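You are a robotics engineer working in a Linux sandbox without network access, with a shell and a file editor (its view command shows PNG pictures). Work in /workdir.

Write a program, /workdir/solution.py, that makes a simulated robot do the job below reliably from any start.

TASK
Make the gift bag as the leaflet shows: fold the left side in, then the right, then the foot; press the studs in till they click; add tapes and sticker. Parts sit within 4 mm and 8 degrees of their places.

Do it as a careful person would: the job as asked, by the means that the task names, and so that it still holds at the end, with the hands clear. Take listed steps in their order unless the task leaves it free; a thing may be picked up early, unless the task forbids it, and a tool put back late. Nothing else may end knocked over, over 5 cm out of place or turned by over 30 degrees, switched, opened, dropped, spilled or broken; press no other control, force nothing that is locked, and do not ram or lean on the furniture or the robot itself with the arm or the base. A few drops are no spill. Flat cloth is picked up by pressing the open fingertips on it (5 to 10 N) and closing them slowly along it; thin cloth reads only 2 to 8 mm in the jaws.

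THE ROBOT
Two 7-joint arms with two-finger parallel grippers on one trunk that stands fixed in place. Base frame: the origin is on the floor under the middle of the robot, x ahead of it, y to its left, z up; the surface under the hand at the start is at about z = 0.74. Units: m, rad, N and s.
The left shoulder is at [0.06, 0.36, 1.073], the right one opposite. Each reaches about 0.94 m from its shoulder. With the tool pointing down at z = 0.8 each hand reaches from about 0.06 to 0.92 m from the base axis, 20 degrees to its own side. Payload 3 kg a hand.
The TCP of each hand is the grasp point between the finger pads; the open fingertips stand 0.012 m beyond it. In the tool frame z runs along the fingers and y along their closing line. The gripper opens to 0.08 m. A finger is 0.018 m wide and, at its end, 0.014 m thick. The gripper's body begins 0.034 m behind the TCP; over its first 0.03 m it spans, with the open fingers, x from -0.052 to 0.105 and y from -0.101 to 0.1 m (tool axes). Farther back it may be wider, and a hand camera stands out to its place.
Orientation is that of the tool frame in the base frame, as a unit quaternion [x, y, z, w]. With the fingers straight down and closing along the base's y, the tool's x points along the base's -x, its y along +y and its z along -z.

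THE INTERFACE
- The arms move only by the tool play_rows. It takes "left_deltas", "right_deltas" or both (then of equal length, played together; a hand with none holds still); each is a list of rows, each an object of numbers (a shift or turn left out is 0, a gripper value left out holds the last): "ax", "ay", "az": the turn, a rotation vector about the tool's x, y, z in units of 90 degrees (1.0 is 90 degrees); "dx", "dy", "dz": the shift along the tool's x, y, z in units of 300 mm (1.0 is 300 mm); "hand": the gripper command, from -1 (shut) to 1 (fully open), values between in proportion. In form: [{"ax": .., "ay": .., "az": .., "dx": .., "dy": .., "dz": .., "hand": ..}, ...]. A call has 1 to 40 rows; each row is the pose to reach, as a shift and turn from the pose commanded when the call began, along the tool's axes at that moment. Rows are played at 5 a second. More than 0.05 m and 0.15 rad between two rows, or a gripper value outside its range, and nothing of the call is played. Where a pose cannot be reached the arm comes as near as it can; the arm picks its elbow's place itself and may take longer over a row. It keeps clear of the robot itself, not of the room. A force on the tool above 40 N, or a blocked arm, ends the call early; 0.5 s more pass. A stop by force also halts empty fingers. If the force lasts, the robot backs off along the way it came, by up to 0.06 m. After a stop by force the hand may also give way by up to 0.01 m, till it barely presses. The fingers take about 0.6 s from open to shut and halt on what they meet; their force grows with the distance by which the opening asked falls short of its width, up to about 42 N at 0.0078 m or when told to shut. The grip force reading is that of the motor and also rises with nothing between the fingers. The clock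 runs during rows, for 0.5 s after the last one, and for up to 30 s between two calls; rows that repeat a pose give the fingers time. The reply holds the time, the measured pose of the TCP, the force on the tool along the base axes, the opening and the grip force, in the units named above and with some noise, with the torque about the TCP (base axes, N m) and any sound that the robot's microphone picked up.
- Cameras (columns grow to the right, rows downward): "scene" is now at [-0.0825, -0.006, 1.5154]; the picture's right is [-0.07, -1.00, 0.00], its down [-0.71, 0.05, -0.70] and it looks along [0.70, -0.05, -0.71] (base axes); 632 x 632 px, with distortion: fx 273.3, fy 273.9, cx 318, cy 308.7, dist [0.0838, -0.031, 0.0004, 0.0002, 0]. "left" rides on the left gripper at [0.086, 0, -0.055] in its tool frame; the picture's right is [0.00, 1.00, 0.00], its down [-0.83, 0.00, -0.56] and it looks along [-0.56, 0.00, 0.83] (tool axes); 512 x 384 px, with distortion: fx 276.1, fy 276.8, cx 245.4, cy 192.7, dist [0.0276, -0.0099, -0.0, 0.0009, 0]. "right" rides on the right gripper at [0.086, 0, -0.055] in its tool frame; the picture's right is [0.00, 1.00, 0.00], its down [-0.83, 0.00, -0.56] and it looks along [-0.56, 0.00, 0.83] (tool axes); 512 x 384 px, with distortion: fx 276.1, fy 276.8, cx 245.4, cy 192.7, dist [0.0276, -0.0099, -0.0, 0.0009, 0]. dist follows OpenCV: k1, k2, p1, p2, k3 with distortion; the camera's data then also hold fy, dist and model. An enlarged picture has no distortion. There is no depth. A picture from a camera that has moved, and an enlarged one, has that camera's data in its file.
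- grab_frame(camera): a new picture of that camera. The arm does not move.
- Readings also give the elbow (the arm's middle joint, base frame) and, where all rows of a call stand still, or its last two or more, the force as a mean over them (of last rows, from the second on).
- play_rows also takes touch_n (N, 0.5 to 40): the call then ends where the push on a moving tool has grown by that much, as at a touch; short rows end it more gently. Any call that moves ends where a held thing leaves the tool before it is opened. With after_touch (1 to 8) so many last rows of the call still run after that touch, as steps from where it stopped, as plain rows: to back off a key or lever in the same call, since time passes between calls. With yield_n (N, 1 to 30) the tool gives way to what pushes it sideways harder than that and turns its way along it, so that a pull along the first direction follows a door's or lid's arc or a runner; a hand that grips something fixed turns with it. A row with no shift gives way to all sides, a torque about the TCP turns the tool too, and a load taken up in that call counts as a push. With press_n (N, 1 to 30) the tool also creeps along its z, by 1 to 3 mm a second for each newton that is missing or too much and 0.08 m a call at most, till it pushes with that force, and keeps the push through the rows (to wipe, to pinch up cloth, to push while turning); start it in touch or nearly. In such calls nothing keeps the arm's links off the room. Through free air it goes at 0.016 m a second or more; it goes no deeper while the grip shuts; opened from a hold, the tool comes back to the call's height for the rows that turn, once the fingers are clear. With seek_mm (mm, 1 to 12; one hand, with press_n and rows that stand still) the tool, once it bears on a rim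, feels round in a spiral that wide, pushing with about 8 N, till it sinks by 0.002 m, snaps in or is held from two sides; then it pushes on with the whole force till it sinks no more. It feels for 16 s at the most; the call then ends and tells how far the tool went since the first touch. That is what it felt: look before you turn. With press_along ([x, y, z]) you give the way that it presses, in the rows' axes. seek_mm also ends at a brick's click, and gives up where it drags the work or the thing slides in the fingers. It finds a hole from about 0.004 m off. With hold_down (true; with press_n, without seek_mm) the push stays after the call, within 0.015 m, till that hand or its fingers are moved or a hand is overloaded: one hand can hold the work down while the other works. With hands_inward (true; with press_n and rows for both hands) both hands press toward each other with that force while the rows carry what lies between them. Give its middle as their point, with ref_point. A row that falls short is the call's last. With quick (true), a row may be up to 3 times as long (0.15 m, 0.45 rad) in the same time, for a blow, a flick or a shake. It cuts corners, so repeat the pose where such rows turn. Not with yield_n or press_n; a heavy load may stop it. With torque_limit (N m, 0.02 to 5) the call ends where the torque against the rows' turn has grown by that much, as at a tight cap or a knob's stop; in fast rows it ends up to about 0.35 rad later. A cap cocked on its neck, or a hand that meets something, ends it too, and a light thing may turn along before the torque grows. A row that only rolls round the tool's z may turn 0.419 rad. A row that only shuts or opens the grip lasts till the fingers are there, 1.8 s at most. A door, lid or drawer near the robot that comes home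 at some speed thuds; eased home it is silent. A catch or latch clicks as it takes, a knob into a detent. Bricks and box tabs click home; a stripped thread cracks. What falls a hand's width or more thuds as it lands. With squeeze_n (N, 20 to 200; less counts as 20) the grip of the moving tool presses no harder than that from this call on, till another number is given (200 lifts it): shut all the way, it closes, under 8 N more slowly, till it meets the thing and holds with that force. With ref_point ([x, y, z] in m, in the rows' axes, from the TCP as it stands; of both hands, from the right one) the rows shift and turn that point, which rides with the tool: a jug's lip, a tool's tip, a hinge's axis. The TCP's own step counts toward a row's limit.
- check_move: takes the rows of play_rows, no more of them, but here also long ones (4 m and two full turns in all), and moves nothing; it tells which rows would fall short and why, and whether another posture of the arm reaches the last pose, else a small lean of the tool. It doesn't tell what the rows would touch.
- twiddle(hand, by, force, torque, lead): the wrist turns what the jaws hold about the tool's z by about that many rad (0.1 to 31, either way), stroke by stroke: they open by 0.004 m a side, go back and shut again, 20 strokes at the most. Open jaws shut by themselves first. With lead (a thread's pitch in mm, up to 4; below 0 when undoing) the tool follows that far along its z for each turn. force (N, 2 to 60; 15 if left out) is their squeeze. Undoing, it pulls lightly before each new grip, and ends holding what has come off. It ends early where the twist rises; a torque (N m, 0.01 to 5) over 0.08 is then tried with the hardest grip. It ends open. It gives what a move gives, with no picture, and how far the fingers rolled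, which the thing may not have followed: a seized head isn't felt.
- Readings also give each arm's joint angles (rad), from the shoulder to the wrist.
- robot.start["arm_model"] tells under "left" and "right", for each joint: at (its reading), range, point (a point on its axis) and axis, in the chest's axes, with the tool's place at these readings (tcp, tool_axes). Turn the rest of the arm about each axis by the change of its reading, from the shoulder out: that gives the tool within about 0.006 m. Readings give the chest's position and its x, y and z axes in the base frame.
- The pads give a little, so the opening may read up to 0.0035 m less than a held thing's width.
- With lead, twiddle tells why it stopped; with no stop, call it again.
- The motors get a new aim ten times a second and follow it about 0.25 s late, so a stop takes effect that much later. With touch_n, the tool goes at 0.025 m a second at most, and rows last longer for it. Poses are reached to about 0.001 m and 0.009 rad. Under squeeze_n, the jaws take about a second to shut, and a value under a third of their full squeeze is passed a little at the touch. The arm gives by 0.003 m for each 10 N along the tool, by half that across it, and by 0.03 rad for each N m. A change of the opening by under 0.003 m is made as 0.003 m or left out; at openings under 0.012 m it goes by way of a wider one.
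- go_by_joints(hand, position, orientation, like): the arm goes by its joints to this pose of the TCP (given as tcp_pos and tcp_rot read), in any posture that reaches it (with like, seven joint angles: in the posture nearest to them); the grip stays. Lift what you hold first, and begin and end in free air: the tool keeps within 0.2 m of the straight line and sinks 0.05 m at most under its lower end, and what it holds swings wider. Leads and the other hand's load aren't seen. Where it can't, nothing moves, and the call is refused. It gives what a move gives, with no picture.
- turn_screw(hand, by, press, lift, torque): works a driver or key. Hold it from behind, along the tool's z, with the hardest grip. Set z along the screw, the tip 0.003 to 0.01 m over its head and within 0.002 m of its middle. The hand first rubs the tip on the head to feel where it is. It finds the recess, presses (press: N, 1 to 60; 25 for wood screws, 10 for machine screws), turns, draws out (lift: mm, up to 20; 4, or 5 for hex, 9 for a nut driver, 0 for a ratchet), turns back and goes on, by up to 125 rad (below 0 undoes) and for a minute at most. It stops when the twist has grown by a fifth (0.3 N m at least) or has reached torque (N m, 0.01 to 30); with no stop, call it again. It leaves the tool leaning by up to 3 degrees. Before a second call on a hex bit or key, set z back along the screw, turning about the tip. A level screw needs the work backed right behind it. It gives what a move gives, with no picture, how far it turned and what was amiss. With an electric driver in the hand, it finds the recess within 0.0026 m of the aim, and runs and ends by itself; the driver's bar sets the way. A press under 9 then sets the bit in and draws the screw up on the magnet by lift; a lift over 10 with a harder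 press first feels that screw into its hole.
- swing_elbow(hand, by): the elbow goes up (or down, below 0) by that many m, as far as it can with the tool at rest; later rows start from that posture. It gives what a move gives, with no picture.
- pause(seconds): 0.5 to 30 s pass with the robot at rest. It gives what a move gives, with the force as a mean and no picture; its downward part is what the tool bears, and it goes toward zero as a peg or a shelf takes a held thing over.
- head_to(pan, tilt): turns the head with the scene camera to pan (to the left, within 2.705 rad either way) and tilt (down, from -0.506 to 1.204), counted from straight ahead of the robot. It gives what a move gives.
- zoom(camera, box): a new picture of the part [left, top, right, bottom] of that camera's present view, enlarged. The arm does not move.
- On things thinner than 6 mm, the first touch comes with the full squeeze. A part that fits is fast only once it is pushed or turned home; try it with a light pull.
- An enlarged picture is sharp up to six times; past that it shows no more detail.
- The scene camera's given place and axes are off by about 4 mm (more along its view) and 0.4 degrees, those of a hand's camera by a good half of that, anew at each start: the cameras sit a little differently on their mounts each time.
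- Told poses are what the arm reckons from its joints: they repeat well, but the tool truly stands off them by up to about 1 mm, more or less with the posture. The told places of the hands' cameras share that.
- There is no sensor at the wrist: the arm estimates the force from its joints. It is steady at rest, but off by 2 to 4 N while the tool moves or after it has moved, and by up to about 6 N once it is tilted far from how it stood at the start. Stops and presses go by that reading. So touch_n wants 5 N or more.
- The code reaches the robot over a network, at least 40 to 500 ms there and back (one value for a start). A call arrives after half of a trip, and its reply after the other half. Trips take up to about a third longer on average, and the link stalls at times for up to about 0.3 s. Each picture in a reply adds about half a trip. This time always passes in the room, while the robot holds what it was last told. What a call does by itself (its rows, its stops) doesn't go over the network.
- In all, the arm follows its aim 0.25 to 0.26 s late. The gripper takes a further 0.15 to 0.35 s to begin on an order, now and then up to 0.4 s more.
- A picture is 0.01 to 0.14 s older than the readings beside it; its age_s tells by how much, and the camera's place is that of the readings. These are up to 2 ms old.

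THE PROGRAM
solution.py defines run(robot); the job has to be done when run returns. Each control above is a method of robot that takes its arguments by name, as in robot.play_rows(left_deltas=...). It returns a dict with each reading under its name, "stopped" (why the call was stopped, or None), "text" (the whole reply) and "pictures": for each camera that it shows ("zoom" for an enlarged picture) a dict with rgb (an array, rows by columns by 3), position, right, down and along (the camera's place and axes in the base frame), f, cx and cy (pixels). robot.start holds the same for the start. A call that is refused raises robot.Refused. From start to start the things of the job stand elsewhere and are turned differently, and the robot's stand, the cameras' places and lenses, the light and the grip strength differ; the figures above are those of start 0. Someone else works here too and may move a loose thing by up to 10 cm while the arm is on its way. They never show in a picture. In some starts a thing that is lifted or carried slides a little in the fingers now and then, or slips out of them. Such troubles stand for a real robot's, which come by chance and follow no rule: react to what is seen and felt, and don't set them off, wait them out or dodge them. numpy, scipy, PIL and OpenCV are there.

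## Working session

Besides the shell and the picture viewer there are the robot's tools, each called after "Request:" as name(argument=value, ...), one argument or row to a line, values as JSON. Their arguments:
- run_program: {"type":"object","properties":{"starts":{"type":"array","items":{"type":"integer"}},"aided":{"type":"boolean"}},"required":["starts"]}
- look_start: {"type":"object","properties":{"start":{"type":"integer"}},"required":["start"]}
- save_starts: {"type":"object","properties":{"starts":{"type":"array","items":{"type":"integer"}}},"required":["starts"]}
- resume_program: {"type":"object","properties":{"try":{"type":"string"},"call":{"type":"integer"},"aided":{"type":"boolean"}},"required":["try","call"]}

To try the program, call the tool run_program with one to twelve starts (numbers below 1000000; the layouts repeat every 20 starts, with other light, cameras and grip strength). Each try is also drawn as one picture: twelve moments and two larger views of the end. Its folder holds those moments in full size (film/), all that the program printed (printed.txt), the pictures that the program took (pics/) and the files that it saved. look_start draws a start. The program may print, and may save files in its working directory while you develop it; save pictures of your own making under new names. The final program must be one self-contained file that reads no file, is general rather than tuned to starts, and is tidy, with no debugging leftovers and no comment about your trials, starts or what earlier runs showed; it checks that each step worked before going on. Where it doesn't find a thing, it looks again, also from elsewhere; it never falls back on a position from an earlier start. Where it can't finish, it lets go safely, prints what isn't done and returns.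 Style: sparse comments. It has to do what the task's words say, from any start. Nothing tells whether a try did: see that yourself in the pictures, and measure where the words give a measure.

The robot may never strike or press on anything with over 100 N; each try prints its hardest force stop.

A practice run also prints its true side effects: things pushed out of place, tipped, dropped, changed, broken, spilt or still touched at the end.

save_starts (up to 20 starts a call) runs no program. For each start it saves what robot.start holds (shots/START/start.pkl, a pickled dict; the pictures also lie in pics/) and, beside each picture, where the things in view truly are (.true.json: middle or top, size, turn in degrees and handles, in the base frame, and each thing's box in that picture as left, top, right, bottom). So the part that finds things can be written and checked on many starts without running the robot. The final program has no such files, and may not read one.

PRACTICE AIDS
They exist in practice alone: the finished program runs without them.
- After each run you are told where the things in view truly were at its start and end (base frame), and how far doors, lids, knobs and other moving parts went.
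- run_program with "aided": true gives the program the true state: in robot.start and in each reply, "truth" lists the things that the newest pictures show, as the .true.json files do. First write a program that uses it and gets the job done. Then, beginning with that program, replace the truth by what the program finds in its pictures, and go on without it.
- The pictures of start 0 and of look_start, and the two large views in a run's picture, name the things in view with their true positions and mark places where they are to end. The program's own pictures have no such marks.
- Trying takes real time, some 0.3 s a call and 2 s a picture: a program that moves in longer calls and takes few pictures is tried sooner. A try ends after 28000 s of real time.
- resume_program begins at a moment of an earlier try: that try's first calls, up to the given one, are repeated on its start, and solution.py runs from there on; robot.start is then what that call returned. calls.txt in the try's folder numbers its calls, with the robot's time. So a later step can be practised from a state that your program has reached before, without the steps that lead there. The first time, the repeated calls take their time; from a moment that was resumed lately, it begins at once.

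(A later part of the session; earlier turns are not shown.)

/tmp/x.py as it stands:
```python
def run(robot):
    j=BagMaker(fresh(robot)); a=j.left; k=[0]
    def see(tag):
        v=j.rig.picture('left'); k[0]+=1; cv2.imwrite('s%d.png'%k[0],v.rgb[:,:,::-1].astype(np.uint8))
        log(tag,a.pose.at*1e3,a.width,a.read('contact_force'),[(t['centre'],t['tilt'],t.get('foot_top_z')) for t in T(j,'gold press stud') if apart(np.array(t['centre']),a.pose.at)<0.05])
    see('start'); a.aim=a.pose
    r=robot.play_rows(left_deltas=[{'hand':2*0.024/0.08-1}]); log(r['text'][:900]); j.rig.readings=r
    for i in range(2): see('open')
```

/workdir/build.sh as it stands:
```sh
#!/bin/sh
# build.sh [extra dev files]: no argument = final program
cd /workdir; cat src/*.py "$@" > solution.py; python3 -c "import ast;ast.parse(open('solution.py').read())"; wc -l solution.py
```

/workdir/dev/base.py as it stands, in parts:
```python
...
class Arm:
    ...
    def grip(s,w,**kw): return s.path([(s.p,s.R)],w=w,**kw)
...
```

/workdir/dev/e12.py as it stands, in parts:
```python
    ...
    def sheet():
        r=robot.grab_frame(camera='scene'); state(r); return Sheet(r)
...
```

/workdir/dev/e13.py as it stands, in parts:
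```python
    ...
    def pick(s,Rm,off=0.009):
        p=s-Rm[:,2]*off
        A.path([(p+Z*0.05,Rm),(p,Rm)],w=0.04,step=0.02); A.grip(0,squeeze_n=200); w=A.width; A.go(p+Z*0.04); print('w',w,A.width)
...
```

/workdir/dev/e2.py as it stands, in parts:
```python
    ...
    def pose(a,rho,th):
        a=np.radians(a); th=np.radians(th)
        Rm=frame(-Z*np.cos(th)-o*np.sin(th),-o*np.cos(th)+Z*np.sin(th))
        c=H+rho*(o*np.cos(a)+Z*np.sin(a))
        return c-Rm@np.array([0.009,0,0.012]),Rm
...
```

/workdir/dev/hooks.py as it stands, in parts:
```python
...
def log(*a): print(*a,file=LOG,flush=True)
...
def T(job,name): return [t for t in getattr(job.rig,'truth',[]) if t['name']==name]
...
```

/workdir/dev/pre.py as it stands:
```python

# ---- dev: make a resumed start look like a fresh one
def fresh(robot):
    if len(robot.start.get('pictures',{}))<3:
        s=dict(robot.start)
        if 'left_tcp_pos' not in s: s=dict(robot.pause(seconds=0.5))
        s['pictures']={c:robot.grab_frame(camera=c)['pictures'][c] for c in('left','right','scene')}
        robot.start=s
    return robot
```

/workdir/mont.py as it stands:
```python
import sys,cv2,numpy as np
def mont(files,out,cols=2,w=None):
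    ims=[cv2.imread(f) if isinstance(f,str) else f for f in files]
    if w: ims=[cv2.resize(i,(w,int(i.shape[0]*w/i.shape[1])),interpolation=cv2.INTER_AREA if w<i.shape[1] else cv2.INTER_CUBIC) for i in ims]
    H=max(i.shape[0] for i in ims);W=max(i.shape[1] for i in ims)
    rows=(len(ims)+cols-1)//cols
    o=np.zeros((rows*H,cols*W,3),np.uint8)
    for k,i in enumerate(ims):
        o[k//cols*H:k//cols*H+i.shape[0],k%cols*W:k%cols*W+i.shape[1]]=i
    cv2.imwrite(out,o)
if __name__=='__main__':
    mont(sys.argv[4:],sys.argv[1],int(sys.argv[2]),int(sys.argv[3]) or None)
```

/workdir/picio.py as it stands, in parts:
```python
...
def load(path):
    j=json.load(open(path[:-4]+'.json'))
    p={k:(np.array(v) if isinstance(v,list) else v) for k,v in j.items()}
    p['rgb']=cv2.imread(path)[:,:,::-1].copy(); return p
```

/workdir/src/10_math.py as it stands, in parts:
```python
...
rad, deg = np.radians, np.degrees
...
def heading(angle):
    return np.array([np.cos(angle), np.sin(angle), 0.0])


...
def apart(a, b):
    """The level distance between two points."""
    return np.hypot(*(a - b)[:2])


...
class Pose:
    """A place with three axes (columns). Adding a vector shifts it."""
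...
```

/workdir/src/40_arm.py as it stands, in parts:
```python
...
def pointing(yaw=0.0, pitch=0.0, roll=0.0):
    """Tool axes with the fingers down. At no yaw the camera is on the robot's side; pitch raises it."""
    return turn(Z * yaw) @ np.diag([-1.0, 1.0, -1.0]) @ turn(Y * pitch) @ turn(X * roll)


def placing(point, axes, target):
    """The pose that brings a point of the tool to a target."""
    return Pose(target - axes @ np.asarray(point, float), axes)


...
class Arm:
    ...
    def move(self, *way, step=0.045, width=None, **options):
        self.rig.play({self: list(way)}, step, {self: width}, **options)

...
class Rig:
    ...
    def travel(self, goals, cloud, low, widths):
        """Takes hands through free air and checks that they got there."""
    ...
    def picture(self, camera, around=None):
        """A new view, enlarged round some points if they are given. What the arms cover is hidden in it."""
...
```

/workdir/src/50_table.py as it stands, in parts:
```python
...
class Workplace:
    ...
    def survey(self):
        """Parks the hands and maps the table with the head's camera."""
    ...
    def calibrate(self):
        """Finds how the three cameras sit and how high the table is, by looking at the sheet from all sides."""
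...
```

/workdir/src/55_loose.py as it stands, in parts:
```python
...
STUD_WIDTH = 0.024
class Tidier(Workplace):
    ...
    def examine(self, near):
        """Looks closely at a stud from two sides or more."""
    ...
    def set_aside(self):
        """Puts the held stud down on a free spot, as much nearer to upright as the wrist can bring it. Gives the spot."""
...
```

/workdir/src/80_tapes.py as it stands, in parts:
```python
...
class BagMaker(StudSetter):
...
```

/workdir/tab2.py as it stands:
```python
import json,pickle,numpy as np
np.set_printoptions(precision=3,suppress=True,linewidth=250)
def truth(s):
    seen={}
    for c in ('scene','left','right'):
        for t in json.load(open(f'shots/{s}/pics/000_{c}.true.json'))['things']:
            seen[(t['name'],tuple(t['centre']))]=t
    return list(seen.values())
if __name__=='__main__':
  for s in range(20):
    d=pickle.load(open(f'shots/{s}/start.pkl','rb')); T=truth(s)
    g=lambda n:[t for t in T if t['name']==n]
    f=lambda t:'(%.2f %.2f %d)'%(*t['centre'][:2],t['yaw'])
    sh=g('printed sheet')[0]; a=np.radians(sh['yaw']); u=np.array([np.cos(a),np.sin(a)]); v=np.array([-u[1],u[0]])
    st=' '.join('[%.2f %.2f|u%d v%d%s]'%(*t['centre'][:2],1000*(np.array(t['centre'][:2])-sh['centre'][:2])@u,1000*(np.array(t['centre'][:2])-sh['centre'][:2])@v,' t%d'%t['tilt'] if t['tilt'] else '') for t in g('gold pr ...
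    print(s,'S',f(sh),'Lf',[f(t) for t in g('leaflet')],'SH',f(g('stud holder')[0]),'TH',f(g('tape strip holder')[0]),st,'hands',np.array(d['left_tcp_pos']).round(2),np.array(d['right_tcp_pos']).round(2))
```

Request:
resume_program(
  try="068_start47",
  call=35,
  aided=true,
)

```text
start 47: the program ran to its end; ended at 60 s after 7 calls; force stops 0; side effects: none; picture: runs/071_start47/film.png
truly, at the start (base frame, m): printed sheet middle [0.399, 0.01, 0.74], turned -73.0 degrees; white tape strip middle [0.407, -0.236, 0.785], turned -95.0 degrees; white tape strip middle [0.467, -0.241, 0.785], turned -95.0 degrees; purple sticker middle [0.532, -0.244, 0.786], turned -95.0 degrees; gold press stud middle [0.427, 0.245, 0.747], turned 158.0 degrees; gold press stud middle [0.448, 0.069, 0.748], turned -63.0 degrees; gold press stud middle [0.475, 0.347, 0.747], turned -107.0 degrees; leaflet middle [0.682, 0.01, 0.873], turned -90.0 degrees; stud holder middle [0.418, 0.29, 0.748], turned -90.0 degrees; printed sheet left flap middle [0.365, 0.129, 0.756], turned to 19.7 degrees (shut 180.0, open 0.0); tape strip holder middle [0.47, -0.261, 0.762], turned -95.0 degrees; printed sheet right flap middle [0.437, -0.108, 0.756], turned to 19.7 degrees (shut 180.0, open 0.0); printed sheet foot flap middle [0.277, -0.027, 0.751], turned to 32.0 degrees (shut 180.0, open 0.0)
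truly, at the end (base frame, m): printed sheet middle [0.399, 0.01, 0.74], turned -73.0 degrees; white tape strip middle [0.407, -0.236, 0.785], turned -95.0 degrees; white tape strip middle [0.467, -0.241, 0.785], turned -95.0 degrees; purple sticker middle [0.532, -0.244, 0.786], turned -95.0 degrees; gold press stud middle [0.427, 0.245, 0.747], turned 158.0 degrees; gold press stud middle [0.419, 0.36, 0.747], turned -64.0 degrees; gold press stud middle [0.475, 0.347, 0.747], turned -107.0 degrees; stud holder middle [0.418, 0.29, 0.748], turned -90.0 degrees; printed sheet left flap middle [0.365, 0.129, 0.756], turned to 19.7 degrees (shut 180.0, open 0.0); tape strip holder middle [0.47, -0.261, 0.762], turned -95.0 degrees; printed sheet foot flap middle [0.277, -0.027, 0.751], turned to 32.0 degrees (shut 180.0, open 0.0); leaflet middle [0.682, 0.01, 0.873], turned -90.0 degrees
truly, parts that move: printed sheet left flap turns from 180 (shut) to 0 (open) degrees: 19.7 at the start, 19.7 to 19.7 on the way, 19.7 at the end; printed sheet right flap turns from 180 (shut) to 0 (open) degrees: 19.7 at the start, 19.7 to 19.7 on the way, 19.7 at the end; printed sheet foot flap turns from 180 (shut) to 0 (open) degrees: 32 at the start, 32 to 32 on the way, 32 at the end
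```

```bash
cd /workdir && cat runs/071*/log.txt; python3 mont.py /tmp/a.png 3 512 runs/071*/s?.png
```

```text
start [419.9 359.9 757.7] 0.0125 [0.6, 0.7, 0.8] [([0.419, 0.36, 0.747], 3, [0.74, 0.755])]
clock: 59.1
left_tcp_pos: [0.4197, 0.3599, 0.7577]
left_tcp_rot: [0.002, 1.0, -0.002, -0.03]
left_contact_force: [0.6, 0.6, 0.8]
left_mean force: [0.61, 0.67, 0.79]
left_wrist_torque: [0.02, 0.23, 0.14]
left_width: 0.0243
left_finger_force: 0.0
left_joint angles: [0.133, 0.321, -0.077, 2.754, 0.236, 0.131, -0.178]
left_elbow: [0.2368, 0.3429, 1.347]
right_tcp_pos: [0.4198, -0.4802, 1.1]
right_tcp_rot: [0.001, 1.0, 0.001, 0.0]
right_contact_force: [-1.4, 0.8, -1.3]
right_mean force: [-1.31, 0.83, -1.29]
right_wrist_torque: [0.01, -0.2, -0.15]
right_width: 0.08
right_finger_force: 0.0
right_joint angles: [0.188, -0.609, -0.45, 2.522, -0.269, 1.194, -0.086]
right_elbow: [-0.0511, -0.418, 1.3751]
left joints allow a turn about the tool's z of: [4.538, -2.967]
chest position: [-0.0, 0.0001, 1.0729]
chest axes: [[1.0, 0.0, 0.0], [0.0, 1.0, 0.0], [0.0, 0.0, 1.0]]
head pan, tilt: [-0.002, 0.899]
open [419.7 359.9 757.7] 0.0243 [0.6, 0.6, 0.8] [([0.419, 0.36, 0.747], 1, [0.74, 0.754])]
open [419.7 359.9 757.7] 0.0243 [0.6, 0.6, 0.8] [([0.419, 0.36, 0.747], 2, [0.74, 0.754])]
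```

```bash
cd /workdir; cat > dev/putcyc.py <<'E'
def cycles(robot,variants,n):
    j=BagMaker(fresh(robot)); a=j.left; a.aim=a.pose; rng=np.random.default_rng(int(_time.time()))
    a.grip(STUD_WIDTH)
    def studs():
        j.rig.picture('left'); return T(j,'gold press stud')
    def near():
        t=[t for t in studs() if apart(np.array(t['centre']),a.pose.at)<0.03]
        return t[0] if t else None
    spare=[np.array([0.475,0.347,0.747]),np.array([0.427,0.245,0.747])]
    t=near(); res={}
    for k in range(n):
        while t is None or t['tilt']>12:
            if not spare: return res
            c=spare.pop(0); a.move(a.aim+Z*0.05,Pose(c+Z*0.06,pointing(-1.57*(not spare))),Pose(c+Z*0.0105,pointing(-1.57*(not spare)))); t=near()
        name=list(variants)[k%len(variants)]; pitch,h,opts=variants[name]; yaw=-1.57*(not spare)
        c=np.r_[t['centre'][:2],0.749]
        a.move(placing((0,0,0.008),pointing(yaw),c),step=0.004); a.move(a.aim,width=0.0,**opts)
        put=placing((0,0,0.008),pointing(yaw,rad(pitch)),c+Z*(h+rng.uniform(-.0002,.0002)))
        a.move(put+Z*0.004,put,step=0.002); a.grip(STUD_WIDTH)
        t=near(); r='LOST' if t is None else '%d%s'%(t['tilt'],'' if apart(np.array(t['centre']),c)<0.0025 else 'm')
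        res.setdefault(name,[]).append(r)
    return res
E
cat dev/putcyc.py > /tmp/x.py; cat >> /tmp/x.py <<'E'
def run(robot):
    for k,v in cycles(robot,{'t3 touch':(3,0.0002,{}),'t0 touch':(0,0.0002,{}),'t3 high':(3,0.0017,{}),'t0 high':(0,0.0017,{})},120).items(): log(k,' '.join(v))
E
./build.sh dev/hooks.py dev/pre.py /tmp/x.py
```

```text
1677 solution.py
```

Request:
resume_program(
  try="068_start47",
  call=35,
  aided=true,
)

```text
start 47: the program crashed; ended at 685 s after 605 calls; force stops 1, the hardest at 53 N; side effects: press stud does not stay where it was left; picture: runs/072_start47/film.png
truly, at the start (base frame, m): printed sheet middle [0.399, 0.01, 0.74], turned -73.0 degrees; white tape strip middle [0.407, -0.236, 0.785], turned -95.0 degrees; white tape strip middle [0.467, -0.241, 0.785], turned -95.0 degrees; purple sticker middle [0.532, -0.244, 0.786], turned -95.0 degrees; gold press stud middle [0.427, 0.245, 0.747], turned 158.0 degrees; gold press stud middle [0.448, 0.069, 0.748], turned -63.0 degrees; gold press stud middle [0.475, 0.347, 0.747], turned -107.0 degrees; leaflet middle [0.682, 0.01, 0.873], turned -90.0 degrees; stud holder middle [0.418, 0.29, 0.748], turned -90.0 degrees; printed sheet left flap middle [0.365, 0.129, 0.756], turned to 19.7 degrees (shut 180.0, open 0.0); tape strip holder middle [0.47, -0.261, 0.762], turned -95.0 degrees; printed sheet right flap middle [0.437, -0.108, 0.756], turned to 19.7 degrees (shut 180.0, open 0.0); printed sheet foot flap middle [0.277, -0.027, 0.751], turned to 32.0 degrees (shut 180.0, open 0.0)
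truly, at the end (base frame, m): printed sheet middle [0.399, 0.01, 0.74], turned -73.0 degrees; white tape strip middle [0.407, -0.236, 0.785], turned -95.0 degrees; white tape strip middle [0.467, -0.241, 0.785], turned -95.0 degrees; purple sticker middle [0.532, -0.244, 0.786], turned -95.0 degrees; stud holder middle [0.421, 0.315, 0.748], turned -73.0 degrees; tape strip holder middle [0.47, -0.261, 0.762], turned -95.0 degrees
truly, parts that move: printed sheet left flap turns from 180 (shut) to 0 (open) degrees: 19.7 at the start, 19.7 to 19.7 on the way, 19.7 at the end; printed sheet right flap turns from 180 (shut) to 0 (open) degrees: 19.7 at the start, 19.7 to 19.7 on the way, 19.7 at the end; printed sheet foot flap turns from 180 (shut) to 0 (open) degrees: 32 at the start, 32 to 32 on the way, 32 at the end
Traceback (most recent call last):
  File "solution.py", line 1677, in run
    for k,v in cycles(robot,{'t3 touch':(3,0.0002,{}),'t0 touch':(0,0.0002,{}),'t3 high':(3,0.0017,{}),'t0 high':(0,0.0017,{})},120).items(): log(k,' '.join(v))
               ~~~~~~^^^^^^^^^^^^^^^^^^^^^^^^^^^^^^^^^^^^^^^^^^^^^^^^^^^^^^^^^^^^^^^^^^^^^^^^^^^^^^^^^^^^^^^^^^^^^^^^^^^^^^^^^^^^^^^
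  File "solution.py", line 1670, in cycles
    a.move(placing((0,0,0.008),pointing(yaw),c),step=0.004); a.move(a.aim,width=0.0,**opts)
    ~~~~~~^^^^^^^^^^^^^^^^^^^^^^^^^^^^^^^^^^^^^^^^^^^^^^^^^
  File "solution.py", line 1640, in mv0
    return _mv0(self,*a,**k)
  File "solution.py", line 744, in move
    self.rig.play({self: list(way)}, step, {self: width}, **options)
    ~~~~~~~~~~~~~^^^^^^^^^^^^^^^^^^^^^^^^^^^^^^^^^^^^^^^^^^^^^^^^^^^
  File "solution.py", line 811, in play
    raise Trouble(f"the move stopped ({stopped})")
<run_path>.Trouble: the move stopped (stopped in row 2 (left hand): the force on the tool passed its limit at 53 N (the readings are from after the stop); the commanded pose is now the measured one)
```

```bash
cd /workdir && cat runs/072*/log.txt
```

```text
   ! 602 [] stopped in row 2 (left hand): the force on the tool passed its limit at 53 N (the readings are from after the stop); the commanded pose is now the measured one
```

```bash
cd /workdir && python3 - <<'E'
import glob,json,numpy as np
from PIL import Image
fs=sorted(glob.glob('runs/072_start47/pics/*_left.png'),key=lambda f:int(f.split('/')[-1].split('_')[0]))
out=[]
for f in fs:
    j=json.load(open(f[:-3]+'json')); im=np.asarray(Image.open(f)).astype(int)
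    c=im[230:340,200:290]; g=((c[...,0]>c[...,2]*2.2)&(c[...,0]>c[...,1]*1.05)&(c[...,0]>60)).sum()
    out.append((f.split('/')[-1][:3],np.round(j['position'],3).tolist(),round(j['along'][2],3),int(g)))
prev=None
for k,o in enumerate(out):
    if prev is None or np.linalg.norm(np.subtract(o[1],prev[1]))>0.02 or o[3]<200 : print(k,prev,o)
    prev=o
print(len(out))
E
```

```text
0 None ('046', [0.338, 0.36, 0.817], -0.859, 491)
37 ('248', [0.33, 0.359, 0.817], -0.857, 682) ('254', [0.328, 0.359, 0.813], -0.827, 0)
38 ('254', [0.328, 0.359, 0.813], -0.827, 0) ('256', [0.39, 0.347, 0.811], -0.828, 813)
54 ('336', [0.39, 0.354, 0.816], -0.855, 835) ('341', [0.386, 0.354, 0.812], -0.829, 0)
55 ('341', [0.386, 0.354, 0.812], -0.829, 0) ('343', [0.427, 0.33, 0.81], -0.829, 830)
59 ('359', [0.429, 0.327, 0.816], -0.857, 814) ('364', [0.43, 0.332, 0.812], -0.831, 0)
60 ('364', [0.43, 0.332, 0.812], -0.831, 0) ('370', [0.433, 0.326, 0.814], -0.857, 0)
61 ('370', [0.433, 0.326, 0.814], -0.857, 0) ('375', [0.444, 0.337, 0.81], -0.83, 0)
62 ('375', [0.444, 0.337, 0.81], -0.83, 0) ('380', [0.452, 0.34, 0.816], -0.859, 0)
63 ('380', [0.452, 0.34, 0.816], -0.859, 0) ('386', [0.455, 0.344, 0.812], -0.83, 1)
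64 ('386', [0.455, 0.344, 0.812], -0.83, 1) ('391', [0.458, 0.344, 0.815], -0.857, 3)
65 ('391', [0.458, 0.344, 0.815], -0.857, 3) ('396', [0.459, 0.344, 0.81], -0.829, 7)
66 ('396', [0.459, 0.344, 0.81], -0.829, 7) ('401', [0.462, 0.342, 0.816], -0.858, 17)
67 ('401', [0.462, 0.342, 0.816], -0.858, 17) ('407', [0.466, 0.347, 0.812], -0.83, 0)
68 ('407', [0.466, 0.347, 0.812], -0.83, 0) ('412', [0.474, 0.351, 0.815], -0.858, 11)
69 ('412', [0.474, 0.351, 0.815], -0.858, 11) ('417', [0.483, 0.362, 0.811], -0.832, 0)
70 ('417', [0.483, 0.362, 0.811], -0.832, 0) ('422', [0.492, 0.367, 0.817], -0.857, 0)
71 ('422', [0.492, 0.367, 0.817], -0.857, 0) ('428', [0.494, 0.37, 0.812], -0.83, 0)
72 ('428', [0.494, 0.37, 0.812], -0.83, 0) ('433', [0.5, 0.374, 0.815], -0.859, 0)
73 ('433', [0.5, 0.374, 0.815], -0.859, 0) ('438', [0.507, 0.384, 0.811], -0.829, 0)
74 ('438', [0.507, 0.384, 0.811], -0.829, 0) ('443', [0.513, 0.386, 0.816], -0.856, 0)
75 ('443', [0.513, 0.386, 0.816], -0.856, 0) ('449', [0.519, 0.396, 0.812], -0.83, 0)
76 ('449', [0.519, 0.396, 0.812], -0.83, 0) ('454', [0.527, 0.4, 0.815], -0.857, 0)
77 ('454', [0.527, 0.4, 0.815], -0.857, 0) ('459', [0.535, 0.411, 0.81], -0.828, 0)
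78 ('459', [0.535, 0.411, 0.81], -0.828, 0) ('464', [0.543, 0.416, 0.817], -0.857, 0)
79 ('464', [0.543, 0.416, 0.817], -0.857, 0) ('470', [0.55, 0.427, 0.811], -0.827, 0)
80 ('470', [0.55, 0.427, 0.811], -0.827, 0) ('475', [0.55, 0.42, 0.815], -0.857, 0)
81 ('475', [0.55, 0.42, 0.815], -0.857, 0) ('480', [0.55, 0.419, 0.811], -0.831, 0)
82 ('480', [0.55, 0.419, 0.811], -0.831, 0) ('485', [0.555, 0.422, 0.816], -0.856, 0)
83 ('485', [0.555, 0.422, 0.816], -0.856, 0) ('490', [0.56, 0.432, 0.812], -0.829, 0)
84 ('490', [0.56, 0.432, 0.812], -0.829, 0) ('496', [0.568, 0.437, 0.815], -0.856, 0)
85 ('496', [0.568, 0.437, 0.815], -0.856, 0) ('501', [0.577, 0.449, 0.811], -0.827, 0)
86 ('501', [0.577, 0.449, 0.811], -0.827, 0) ('506', [0.584, 0.453, 0.817], -0.859, 0)
87 ('506', [0.584, 0.453, 0.817], -0.859, 0) ('511', [0.59, 0.465, 0.812], -0.83, 0)
88 ('511', [0.59, 0.465, 0.812], -0.83, 0) ('516', [0.594, 0.466, 0.816], -0.859, 0)
89 ('516', [0.594, 0.466, 0.816], -0.859, 0) ('522', [0.597, 0.47, 0.811], -0.83, 0)
90 ('522', [0.597, 0.47, 0.811], -0.83, 0) ('527', [0.595, 0.461, 0.816], -0.858, 0)
91 ('527', [0.595, 0.461, 0.816], -0.858, 0) ('532', [0.595, 0.459, 0.812], -0.831, 0)
92 ('532', [0.595, 0.459, 0.812], -0.831, 0) ('537', [0.6, 0.461, 0.815], -0.856, 0)
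93 ('537', [0.6, 0.461, 0.815], -0.856, 0) ('542', [0.602, 0.464, 0.812], -0.831, 0)
94 ('542', [0.602, 0.464, 0.812], -0.831, 0) ('548', [0.604, 0.465, 0.817], -0.856, 0)
95 ('548', [0.604, 0.465, 0.817], -0.856, 0) ('553', [0.607, 0.469, 0.813], -0.831, 0)
96 ('553', [0.607, 0.469, 0.813], -0.831, 0) ('558', [0.613, 0.475, 0.815], -0.856, 0)
97 ('558', [0.613, 0.475, 0.815], -0.856, 0) ('563', [0.618, 0.482, 0.811], -0.829, 0)
98 ('563', [0.618, 0.482, 0.811], -0.829, 0) ('568', [0.622, 0.483, 0.817], -0.858, 0)
99 ('568', [0.622, 0.483, 0.817], -0.858, 0) ('574', [0.625, 0.489, 0.813], -0.83, 0)
100 ('574', [0.625, 0.489, 0.813], -0.83, 0) ('579', [0.628, 0.488, 0.816], -0.859, 0)
101 ('579', [0.628, 0.488, 0.816], -0.859, 0) ('584', [0.63, 0.496, 0.811], -0.831, 0)
102 ('584', [0.63, 0.496, 0.811], -0.831, 0) ('589', [0.63, 0.488, 0.817], -0.856, 0)
103 ('589', [0.63, 0.488, 0.817], -0.856, 0) ('594', [0.629, 0.485, 0.812], -0.827, 0)
104 ('594', [0.629, 0.485, 0.812], -0.827, 0) ('599', [0.635, 0.487, 0.815], -0.856, 0)
105 ('599', [0.635, 0.487, 0.815], -0.856, 0) ('605', [0.642, 0.499, 0.812], -0.829, 0)
106 ('605', [0.642, 0.499, 0.812], -0.829, 0) ('610', [0.648, 0.505, 0.817], -0.856, 0)
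107 ('610', [0.648, 0.505, 0.817], -0.856, 0) ('615', [0.654, 0.516, 0.812], -0.829, 0)
108 ('615', [0.654, 0.516, 0.812], -0.829, 0) ('620', [0.659, 0.521, 0.816], -0.858, 0)
109 ('620', [0.659, 0.521, 0.816], -0.858, 0) ('625', [0.664, 0.532, 0.811], -0.829, 0)
110 ('625', [0.664, 0.532, 0.811], -0.829, 0) ('630', [0.667, 0.532, 0.818], -0.857, 0)
111 ('630', [0.667, 0.532, 0.818], -0.857, 0) ('636', [0.671, 0.541, 0.812], -0.831, 0)
112 ('636', [0.671, 0.541, 0.812], -0.831, 0) ('641', [0.674, 0.54, 0.816], -0.859, 0)
113 ('641', [0.674, 0.54, 0.816], -0.859, 0) ('646', [0.681, 0.554, 0.811], -0.83, 0)
114 ('646', [0.681, 0.554, 0.811], -0.83, 0) ('651', [0.684, 0.555, 0.817], -0.856, 0)
115 ('651', [0.684, 0.555, 0.817], -0.856, 0) ('656', [0.688, 0.565, 0.813], -0.828, 0)
116 ('656', [0.688, 0.565, 0.813], -0.828, 0) ('661', [0.69, 0.562, 0.816], -0.857, 0)
117 ('661', [0.69, 0.562, 0.816], -0.857, 0) ('667', [0.69, 0.561, 0.812], -0.829, 0)
118 ('667', [0.69, 0.561, 0.812], -0.829, 0) ('672', [0.694, 0.562, 0.817], -0.856, 0)
119 ('672', [0.694, 0.562, 0.817], -0.856, 0) ('677', [0.697, 0.57, 0.813], -0.83, 0)
120 ('677', [0.697, 0.57, 0.813], -0.83, 0) ('682', [0.698, 0.573, 0.816], -0.858, 0)
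121 ('682', [0.698, 0.573, 0.816], -0.858, 0) ('687', [0.702, 0.579, 0.812], -0.837, 0)
122 ('687', [0.702, 0.579, 0.812], -0.837, 0) ('692', [0.701, 0.578, 0.816], -0.863, 0)
123
```

```bash
cd /workdir; python3 tab2.py 2>/dev/null | cut -c1-200 | head -22; nproc; ls shots | tr '\n' ' '
```

```text
0 S (0.71 0.08 -99) Lf [] SH (0.72 0.34 -90) TH (0.71 -0.29 -66) [0.69 0.27|u-176 v-47] [0.81 0.30|u-233 v71] [0.65 0.16|u-65 v-74] hands [0.49 0.31 1.05] [ 0.63 -0.2   1.08]
1 S (0.48 -0.09 -92) Lf ['(0.72 -0.07 -90)'] SH (0.47 0.19 -90) TH (0.52 -0.38 -90) [0.47 -0.03|u-59 v-15] hands [0.64 0.19 0.98] [ 0.5  -0.32  1.04]
2 S (0.43 -0.11 -109) Lf ['(0.69 -0.10 -92)'] SH (0.42 0.19 -90) TH (0.41 -0.45 -74) [0.49 0.14|u-258 v-22] [0.44 -0.09|u-19 v5] [0.52 -0.06|u-75 v73] hands [0.48 0.07 1.02] [ 0.51 -0.42  1.08]
3 S (0.49 0.01 -109) Lf ['(0.74 0.01 -90)'] SH (0.47 0.29 -90) TH (0.43 -0.20 -102) [0.32 0.26|u-176 v-245] [0.36 0.36|u-281 v-234] [0.33 0.17|u-88 v-202] hands [0.61 0.31 1.  ] [ 0.54 -0.19  1.03]
4 S (0.56 0.04 -88) Lf ['(0.83 -0.00 -90)'] SH (0.57 0.29 -90) TH (0.51 -0.35 -120) [0.48 0.32|u-274 v-68] [0.64 0.35|u-305 v91] [0.66 0.23|u-187 v105] hands [0.47 0.23 1.06] [ 0.61 -0.13  1.03]
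5 S (0.41 0.03 -110) Lf ['(0.68 0.12 -92)'] SH (0.42 0.29 -90) TH (0.41 -0.34 -121)  hands [0.6  0.26 0.98] [ 0.65 -0.18  1.03]
6 S (0.46 -0.04 -64) Lf ['(0.73 -0.04 -89)'] SH (0.47 0.24 -90) TH (0.53 -0.39 -124) [0.59 0.28|u-227 v262] [0.42 -0.04|u-7 v-31] hands [0.63 0.24 1.05] [ 0.52 -0.27  1.02]
7 S (0.40 0.01 -73) Lf ['(0.68 0.01 -90)'] SH (0.42 0.29 -90) TH (0.47 -0.26 -95)  hands [0.6  0.34 1.03] [ 0.68 -0.15  1.04]
8 S (0.71 0.03 85) Lf [] SH (0.72 0.24 -90) TH (0.67 -0.38 -129) [0.77 0.33|u304 v-25] [0.83 0.28|u266 v-93] [0.84 0.24|u226 v-102] hands [0.54 0.23 1.07] [ 0.63 -0.19  0.99]
9 S (0.41 -0.03 -89) Lf ['(0.68 0.04 -86)'] SH (0.42 0.29 -90) TH (0.50 -0.35 -104) [0.46 -0.02|u-7 v44] [0.46 0.03|u-55 v45] [0.33 0.32|u-347 v-77] hands [0.55 0.18 1.  ] [ 0.6  -0.26  0.97]
10 S (0.39 0.00 -97) Lf ['(0.68 0.04 -91)'] SH (0.42 0.29 -90) TH (0.43 -0.33 -98) [0.48 0.33|u-339 v48] hands [0.51 0.29 0.99] [ 0.57 -0.24  1.01]
11 S (0.47 -0.10 -102) Lf ['(0.72 0.02 -90)'] SH (0.47 0.24 -90) TH (0.41 -0.40 -84) [0.59 0.29|u-407 v44] [0.58 0.21|u-325 v50] [0.34 0.10|u-168 v-159] hands [0.59 0.26 1.01] [ 0.54 -0.35  1.07]
12 S (0.52 -0.02 -78) Lf ['(0.78 0.00 -89)'] SH (0.52 0.24 -90) TH (0.46 -0.39 -58) [0.42 0.16|u-190 v-55] [0.58 -0.01|u3 v67] [0.47 0.28|u-303 v17] hands [0.59 0.27 1.03] [ 0.54 -0.2   1.08]
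13 S (0.43 -0.10 -98) Lf ['(0.73 -0.13 -91)'] SH (0.45 0.20 -126) TH (0.47 -0.44 -126) [0.59 -0.09|u-30 v162] [0.59 -0.13|u11 v162] hands [0.58 0.13 1.02] [ 0.46 -0.3   1.  ]
14 S (0.64 0.01 -91) Lf ['(0.93 -0.01 -92)'] SH (0.67 0.29 -90) TH (0.62 -0.33 -95) [0.73 0.14|u-131 v97 t19] [0.53 0.27|u-260 v-111] [0.58 0.28|u-265 v-58] hands [0.55 0.33 0.99] [ 0.54 -0.16  1.01]
15 S (0.39 0.08 -95) Lf ['(0.65 0.04 -86)'] SH (0.42 0.29 -90) TH (0.39 -0.28 -56) [0.39 0.35|u-273 v-25] [0.44 0.12|u-49 v46] [0.53 0.31|u-241 v111] hands [0.45 0.39 1.04] [ 0.54 -0.11  0.99]
16 S (0.39 -0.03 -93) Lf ['(0.68 -0.01 -91)'] SH (0.42 0.24 -90) TH (0.40 -0.27 -89) [0.52 0.24|u-267 v116] [0.56 -0.03|u-4 v160] hands [0.49 0.19 1.05] [ 0.51 -0.21  1.07]
17 S (0.40 -0.14 76) Lf ['(0.67 -0.03 -88)'] SH (0.42 0.19 -90) TH (0.53 -0.44 -104) [0.51 0.17|u332 v-33] [0.43 0.23|u372 v65] [0.36 0.27|u390 v134] hands [0.54 0.1  0.98] [ 0.45 -0.31  0.99]
18 S (0.51 0.01 -90) Lf ['(0.74 -0.03 -88)'] SH (0.47 0.24 -90) TH (0.53 -0.32 -93) [0.32 0.22|u-218 v-189] [0.53 0.30|u-297 v20] [0.55 0.07|u-64 v39] hands [0.56 0.21 1.01] [ 0.57 -0.19  1.05]
19 S (0.52 -0.19 -81) Lf ['(0.78 -0.13 -91)'] SH (0.52 0.19 -90) TH (0.60 -0.44 -66) [0.52 -0.11|u-71 v10 t180] [0.58 0.01|u-181 v86] hands [0.6  0.04 0.99] [ 0.46 -0.45  0.98]
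2
0 1 10 11 12 13 14 15 16 17 18 19 2 3 4 5 6 7 8 9 
```

```bash
cd /workdir && cat > dev/putcyc.py <<'E'
def cycles(robot,table,n):
    j=BagMaker(robot); a=j.left; rng=np.random.default_rng(1); j.calibrate(); j.survey()
    name,h,sq,where=min(table,key=lambda r:apart(np.r_[r[0],0],j.sheet.centre))[1:]
    log('VAR',name); k=0; H=T(j,'stud holder')[0]; hc=np.array(H['centre']); hd=heading(rad(H['yaw']+90))
    def near():
        j.rig.picture('left'); t=[t for t in T(j,'gold press stud') if apart(np.array(t['centre']),a.pose.at)<0.02]
        return t[0] if t else None
    while j.studs and k<n:
        j.pick(j.examine(j.studs[0]))
        if where=='table':
            c=j.set_aside(); j.studs.pop(); z=0.749
        else:
            c=hc+hd*(0.0 if where=='hole' else -0.022); z=0.761 if where=='hole' else 0.765; c[2]=z
            p=placing(j.held.centre,pointing(),c); j.travel(a,p+Z*0.03); a.move(p+Z*0.006,step=0.01); f=a.load; a.move(p+Z*0.0005,step=0.002); log('VAR force',a.load-f); a.grip(STUD_WIDTH); j.held=None
        t=near(); log('VAR first',t)
        while k<n and t and t['tilt']<12 and t['centre'][2]>0.744:
            c=np.r_[t['centre'][:2],z] if where!='hole' else c; lost=False
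            for i in range(6):
                a.move(placing((0,0,0.008),pointing(),c),step=0.012); a.move(a.aim,width=0.0,squeeze_n=sq)
                if not 0.01<a.width<0.016: lost=True; a.grip(STUD_WIDTH); break
                put=placing((0,0,0.008),pointing(),c+Z*(h+rng.uniform(-.0003,.0003)))
                a.move(put+Z*0.004,put,step=0.003); f=a.load; a.grip(STUD_WIDTH); k+=1
            t=near(); log('VAR',k,'LOST' if lost else '',t and (t['centre'],t['tilt']),'f %.1f'%(f-a.load))
        a.move(a.aim+Z*0.06)
E
cat dev/putcyc.py > /tmp/x.py; cat >> /tmp/x.py <<'E'
def run(robot):
    cycles(robot,[((.56,.04),'press',-0.0012,200,'table'),((.41,-.03),'high sq20',0.0017,20,'table'),((.52,-.02),'holder top high',0.0017,200,'top'),((.39,.08),'hole high',0.001,200,'hole')],96)
E
./build.sh dev/hooks.py /tmp/x.py
```

```text
1670 solution.py
```

Request:
run_program(
  starts=[84,69,52,55],
  aided=true,
)

```text
start 84: the program ran to its end; ended at 538 s after 439 calls; force stops 0; side effects: none; picture: runs/073_start84/film.png
truly, at the start (base frame, m): printed sheet middle [0.562, 0.043, 0.74], turned -88.0 degrees; white tape strip middle [0.464, -0.299, 0.785], turned -120.0 degrees; white tape strip middle [0.516, -0.329, 0.785], turned -120.0 degrees; purple sticker middle [0.573, -0.36, 0.786], turned -120.0 degrees; gold press stud middle [0.484, 0.315, 0.747], turned 121.0 degrees; gold press stud middle [0.643, 0.352, 0.747], turned 152.0 degrees; gold press stud middle [0.661, 0.234, 0.747], turned -44.0 degrees; printed sheet right flap middle [0.569, -0.081, 0.756], turned to 19.7 degrees (shut 180.0, open 0.0); stud holder middle [0.568, 0.29, 0.748], turned -90.0 degrees; tape strip holder middle [0.51, -0.349, 0.762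], turned -120.0 degrees; printed sheet left flap middle [0.559, 0.166, 0.756], turned to 19.7 degrees (shut 180.0, open 0.0); leaflet middle [0.826, -0.001, 0.873], turned -90.0 degrees; printed sheet foot flap middle [0.435, 0.038, 0.751], turned to 32.0 degrees (shut 180.0, open 0.0)
truly, at the end (base frame, m): printed sheet middle [0.562, 0.043, 0.74], turned -88.0 degrees; white tape strip middle [0.464, -0.299, 0.785], turned -120.0 degrees; white tape strip middle [0.516, -0.329, 0.785], turned -120.0 degrees; purple sticker middle [0.573, -0.36, 0.786], turned -120.0 degrees; gold press stud middle [0.502, 0.362, 0.747], turned 140.0 degrees; stud holder middle [0.568, 0.29, 0.748], turned -90.0 degrees; printed sheet left flap middle [0.559, 0.166, 0.756], turned to 19.7 degrees (shut 180.0, open 0.0); printed sheet foot flap middle [0.435, 0.038, 0.751], turned to 32.0 degrees (shut 180.0, open 0.0); tape strip holder middle [0.51, -0.349, 0.762], turned -120.0 degrees
truly, parts that move: printed sheet right flap turns from 180 (shut) to 0 (open) degrees: 19.7 at the start, 19.7 to 19.7 on the way, 19.7 at the end; printed sheet left flap turns from 180 (shut) to 0 (open) degrees: 19.7 at the start, 19.7 to 19.7 on the way, 19.7 at the end; printed sheet foot flap turns from 180 (shut) to 0 (open) degrees: 32 at the start, 32 to 32 on the way, 32 at the end

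start 69: the program ran to its end; ended at 280 s after 205 calls; force stops 0; side effects: press stud does not stay where it was left; picture: runs/073_start69/film.png
truly, at the start (base frame, m): printed sheet middle [0.415, -0.027, 0.74], turned -89.0 degrees; white tape strip middle [0.445, -0.32, 0.785], turned -104.0 degrees; white tape strip middle [0.504, -0.334, 0.785], turned -104.0 degrees; purple sticker middle [0.567, -0.347, 0.786], turned -104.0 degrees; leaflet middle [0.678, 0.041, 0.873], turned -86.0 degrees; tape strip holder middle [0.504, -0.355, 0.762], turned -104.0 degrees; stud holder middle [0.418, 0.29, 0.748], turned -90.0 degrees; printed sheet left flap middle [0.414, 0.097, 0.756], turned to 19.7 degrees (shut 180.0, open 0.0); printed sheet right flap middle [0.419, -0.151, 0.756], turned to 19.7 degrees (shut 180.0, open 0.0)
truly, at the end (base frame, m): printed sheet middle [0.415, -0.027, 0.74], turned -89.0 degrees; white tape strip middle [0.445, -0.32, 0.785], turned -104.0 degrees; white tape strip middle [0.504, -0.334, 0.785], turned -104.0 degrees; purple sticker middle [0.567, -0.347, 0.786], turned -104.0 degrees; gold press stud middle [0.46, 0.373, 0.729], turned -158.0 degrees; stud holder middle [0.418, 0.29, 0.748], turned -90.0 degrees; printed sheet left flap middle [0.414, 0.097, 0.756], turned to 19.7 degrees (shut 180.0, open 0.0); tape strip holder middle [0.504, -0.355, 0.762], turned -104.0 degrees; leaflet middle [0.678, 0.041, 0.873], turned -86.0 degrees; printed sheet foot flap middle [0.287, -0.029, 0.751], turned to 32.0 degrees (shut 180.0, open 0.0)
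truly, parts that move: printed sheet left flap turns from 180 (shut) to 0 (open) degrees: 19.7 at the start, 19.7 to 19.7 on the way, 19.7 at the end; printed sheet right flap turns from 180 (shut) to 0 (open) degrees: 19.7 at the start, 19.7 to 19.7 on the way, 19.7 at the end; printed sheet foot flap turns from 180 (shut) to 0 (open) degrees: 32 at the start, 32 to 32 on the way, 32 at the end

start 52: the program ran to its end; ended at 353 s after 293 calls; force stops 0; side effects: none; picture: runs/073_start52/film.png
truly, at the start (base frame, m): printed sheet middle [0.516, -0.017, 0.74], turned -78.0 degrees; white tape strip middle [0.399, -0.411, 0.785], turned -58.0 degrees; white tape strip middle [0.449, -0.379, 0.785], turned -58.0 degrees; purple sticker middle [0.503, -0.343, 0.786], turned -58.0 degrees; gold press stud middle [0.422, 0.158, 0.747], turned -130.0 degrees; gold press stud middle [0.583, -0.006, 0.748], turned 18.0 degrees; gold press stud middle [0.47, 0.283, 0.747], turned -74.0 degrees; printed sheet right flap middle [0.543, -0.138, 0.756], turned to 19.7 degrees (shut 180.0, open 0.0); printed sheet foot flap middle [0.391, -0.044, 0.751], turned to 32.0 degrees (shut 180.0, open 0.0); stud holder middle [0.518, 0.24, 0.748], turned -90.0 degrees; printed sheet left flap middle [0.492, 0.104, 0.756], turned to 19.7 degrees (shut 180.0, open 0.0); tape strip holder middle [0.464, -0.394, 0.762], turned -58.0 degrees; leaflet middle [0.783, 0.004, 0.873], turned -89.0 degrees
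truly, at the end (base frame, m): printed sheet middle [0.516, -0.017, 0.74], turned -78.0 degrees; white tape strip middle [0.399, -0.411, 0.785], turned -58.0 degrees; white tape strip middle [0.449, -0.379, 0.785], turned -58.0 degrees; purple sticker middle [0.503, -0.343, 0.786], turned -58.0 degrees; gold press stud middle [0.511, 0.244, 0.762], turned -55.0 degrees; gold press stud middle [0.496, 0.242, 0.763], turned 36.0 degrees; gold press stud middle [0.5, 0.23, 0.762], turned 3.0 degrees; stud holder middle [0.518, 0.24, 0.748], turned -90.0 degrees; printed sheet left flap middle [0.492, 0.104, 0.756], turned to 19.7 degrees (shut 180.0, open 0.0); printed sheet foot flap middle [0.391, -0.044, 0.751], turned to 32.0 degrees (shut 180.0, open 0.0); tape strip holder middle [0.464, -0.394, 0.762], turned -58.0 degrees; leaflet middle [0.783, 0.004, 0.873], turned -89.0 degrees; printed sheet right flap middle [0.543, -0.138, 0.756], turned to 19.7 degrees (shut 180.0, open 0.0)
truly, parts that move: printed sheet right flap turns from 180 (shut) to 0 (open) degrees: 19.7 at the start, 19.7 to 19.7 on the way, 19.7 at the end; printed sheet foot flap turns from 180 (shut) to 0 (open) degrees: 32 at the start, 32 to 32 on the way, 32 at the end; printed sheet left flap turns from 180 (shut) to 0 (open) degrees: 19.7 at the start, 19.7 to 19.7 on the way, 19.7 at the end

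start 55: the program crashed; ended at 45 s after 28 calls; force stops 0; side effects: none; picture: runs/073_start55/film.png
truly, at the start (base frame, m): printed sheet middle [0.393, 0.078, 0.74], turned -95.0 degrees; white tape strip middle [0.325, -0.299, 0.785], turned -56.0 degrees; white tape strip middle [0.375, -0.265, 0.785], turned -56.0 degrees; purple sticker middle [0.427, -0.227, 0.786], turned -56.0 degrees; gold press stud middle [0.391, 0.353, 0.747], turned 132.0 degrees; gold press stud middle [0.444, 0.123, 0.748], turned -94.0 degrees; gold press stud middle [0.525, 0.309, 0.747], turned -136.0 degrees; stud holder middle [0.418, 0.29, 0.748], turned -90.0 degrees; leaflet middle [0.651, 0.035, 0.873], turned -86.0 degrees; printed sheet right flap middle [0.385, -0.046, 0.756], turned to 19.5 degrees (shut 180.0, open 0.0); printed sheet left flap middle [0.404, 0.201, 0.756], turned to 19.5 degrees (shut 180.0, open 0.0); tape strip holder middle [0.39, -0.279, 0.762], turned -56.0 degrees; printed sheet foot flap middle [0.266, 0.088, 0.751], turned to 32.0 degrees (shut 180.0, open 0.0)
truly, at the end (base frame, m): printed sheet middle [0.393, 0.078, 0.74], turned -95.0 degrees; white tape strip middle [0.325, -0.299, 0.785], turned -56.0 degrees; white tape strip middle [0.375, -0.265, 0.785], turned -56.0 degrees; purple sticker middle [0.427, -0.227, 0.786], turned -56.0 degrees; gold press stud middle [0.359, 0.444, 0.746], turned 134.0 degrees; gold press stud middle [0.525, 0.309, 0.747], turned -136.0 degrees; stud holder middle [0.418, 0.29, 0.748], turned -90.0 degrees; printed sheet left flap middle [0.404, 0.201, 0.756], turned to 19.5 degrees (shut 180.0, open 0.0); printed sheet foot flap middle [0.266, 0.088, 0.751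], turned to 32.0 degrees (shut 180.0, open 0.0); tape strip holder middle [0.39, -0.279, 0.762], turned -56.0 degrees; printed sheet right flap middle [0.385, -0.046, 0.756], turned to 19.5 degrees (shut 180.0, open 0.0); leaflet middle [0.651, 0.035, 0.873], turned -86.0 degrees
truly, parts that move: printed sheet right flap turns from 180 (shut) to 0 (open) degrees: 19.5 at the start, 19.5 to 19.5 on the way, 19.5 at the end; printed sheet left flap turns from 180 (shut) to 0 (open) degrees: 19.5 at the start, 19.5 to 19.5 on the way, 19.5 at the end; printed sheet foot flap turns from 180 (shut) to 0 (open) degrees: 32 at the start, 32 to 32 on the way, 32 at the end
Traceback (most recent call last):
  File "solution.py", line 1670, in run
    cycles(robot,[((.56,.04),'press',-0.0012,200,'table'),((.41,-.03),'high sq20',0.0017,20,'table'),((.52,-.02),'holder top high',0.0017,200,'top'),((.39,.08),'hole high',0.001,200,'hole')],96)
    ~~~~~~^^^^^^^^^^^^^^^^^^^^^^^^^^^^^^^^^^^^^^^^^^^^^^^^^^^^^^^^^^^^^^^^^^^^^^^^^^^^^^^^^^^^^^^^^^^^^^^^^^^^^^^^^^^^^^^^^^^^^^^^^^^^^^^^^^^^^^^^^^^^^^^^^^^^^^^^^^^^^^^^^^^^^^^^^^^^^^^^^^^^^^^^
  File "solution.py", line 1653, in cycles
    j.pick(j.examine(j.studs[0]))
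    ~~~~~~^^^^^^^^^^^^^^^^^^^^^^^
  File "solution.py", line 1590, in g
    r=f(self,*a,**k)
  File "solution.py", line 1111, in pick
    raise Trouble("the stud has gone")
<run_path>.Trouble: the stud has gone
```

```bash
cd /workdir; for d in runs/073*; do grep -E "VAR|!" $d/log.txt | sed 's/VAR//' | tr '\n' ';' | sed 's/ \+/ /g; s/0\.//g' | cut -c1-1100; echo; done
```

```text
 holder top high; force 1.5; first {'name': 'gold press stud', 'centre': [497, 24, 763], 'size': [014, 014, 014], 'yaw': -55.0, 'tilt': 0, 'foot_top_z': [756, 77]}; 6 ([497, 24, 763], 0) f 0; 12 ([498, 24, 763], 0) f 0; 18 ([497, 24, 763], 0) f 0; 24 ([497, 24, 763], 0) f 0; 30 ([497, 24, 763], 0) f -2; 36 ([498, 24, 763], 0) f 0; 42 ([498, 24, 763], 0) f 0; 48 ([498, 24, 763], 0) f 2; 54 ([5, 243, 762], 32) f 4; force 11.900000000000002; first {'name': 'gold press stud', 'centre': [505, 245, 762], 'size': [014, 014, 014], 'yaw': -76.0, 'tilt': 33, 'foot_top_z': [751, 773]}; force 14.0; first {'name': 'gold press stud', 'centre': [511, 244, 762], 'size': [014, 014, 014], 'yaw': -55.0, 'tilt': 32, 'foot_top_z': [752, 773]};

 hole high;

 high sq20; first {'name': 'gold press stud', 'centre': [364, 362, 728], 'size': [014, 014, 014], 'yaw': 162.0, 'tilt': 1, 'foot_top_z': [721, 735]}; first {'name': 'gold press stud', 'centre': [459, 36, 747], 'size': [014, 014, 014], 'yaw': -148.0, 'tilt': 0, 'foot_top_z': [74, 754]}; 4 LOST ([457, 371, 729], 1) f 1.1; first {'name': 'gold press stud', 'centre': [459, 36, 747], 'size': [014, 014, 014], 'yaw': -160, 'tilt': 1, 'foot_top_z': [74, 754]}; 10 ([459, 36, 747], 0) f 2; 16 ([459, 36, 747], 0) f 0; 22 ([459, 36, 747], 0) f 4; 28 ([458, 36, 747], 0) f 0; 30 LOST ([46, 37, 728], 1) f -3;

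 press; first {'name': 'gold press stud', 'centre': [5, 36, 747], 'size': [014, 014, 014], 'yaw': 136.0, 'tilt': 0, 'foot_top_z': [74, 754]}; 6 ([5, 36, 747], 0) f 3.0; 12 ([501, 36, 747], 0) f 3.4; 18 ([5, 36, 747], 0) f 1.7; 24 ([5, 36, 747], 0) f 3.3; 30 ([501, 36, 747], 0) f 1; 36 ([5, 361, 747], 0) f 1; 42 ([501, 362, 747], 0) f 2.7; 48 ([501, 362, 747], 0) f 2.6; 54 ([501, 362, 747], 0) f 2.7; 60 ([502, 362, 747], 0) f 2.1; 66 ([501, 362, 747], 0) f 2.8; 72 ([501, 362, 747], 0) f 1.1; 78 ([502, 362, 747], 0) f 1.8; 84 ([501, 362, 747], 0) f 2.7; 90 ([502, 362, 747], 0) f 2.7; 96 ([502, 362, 747], 0) f 2.2;
```

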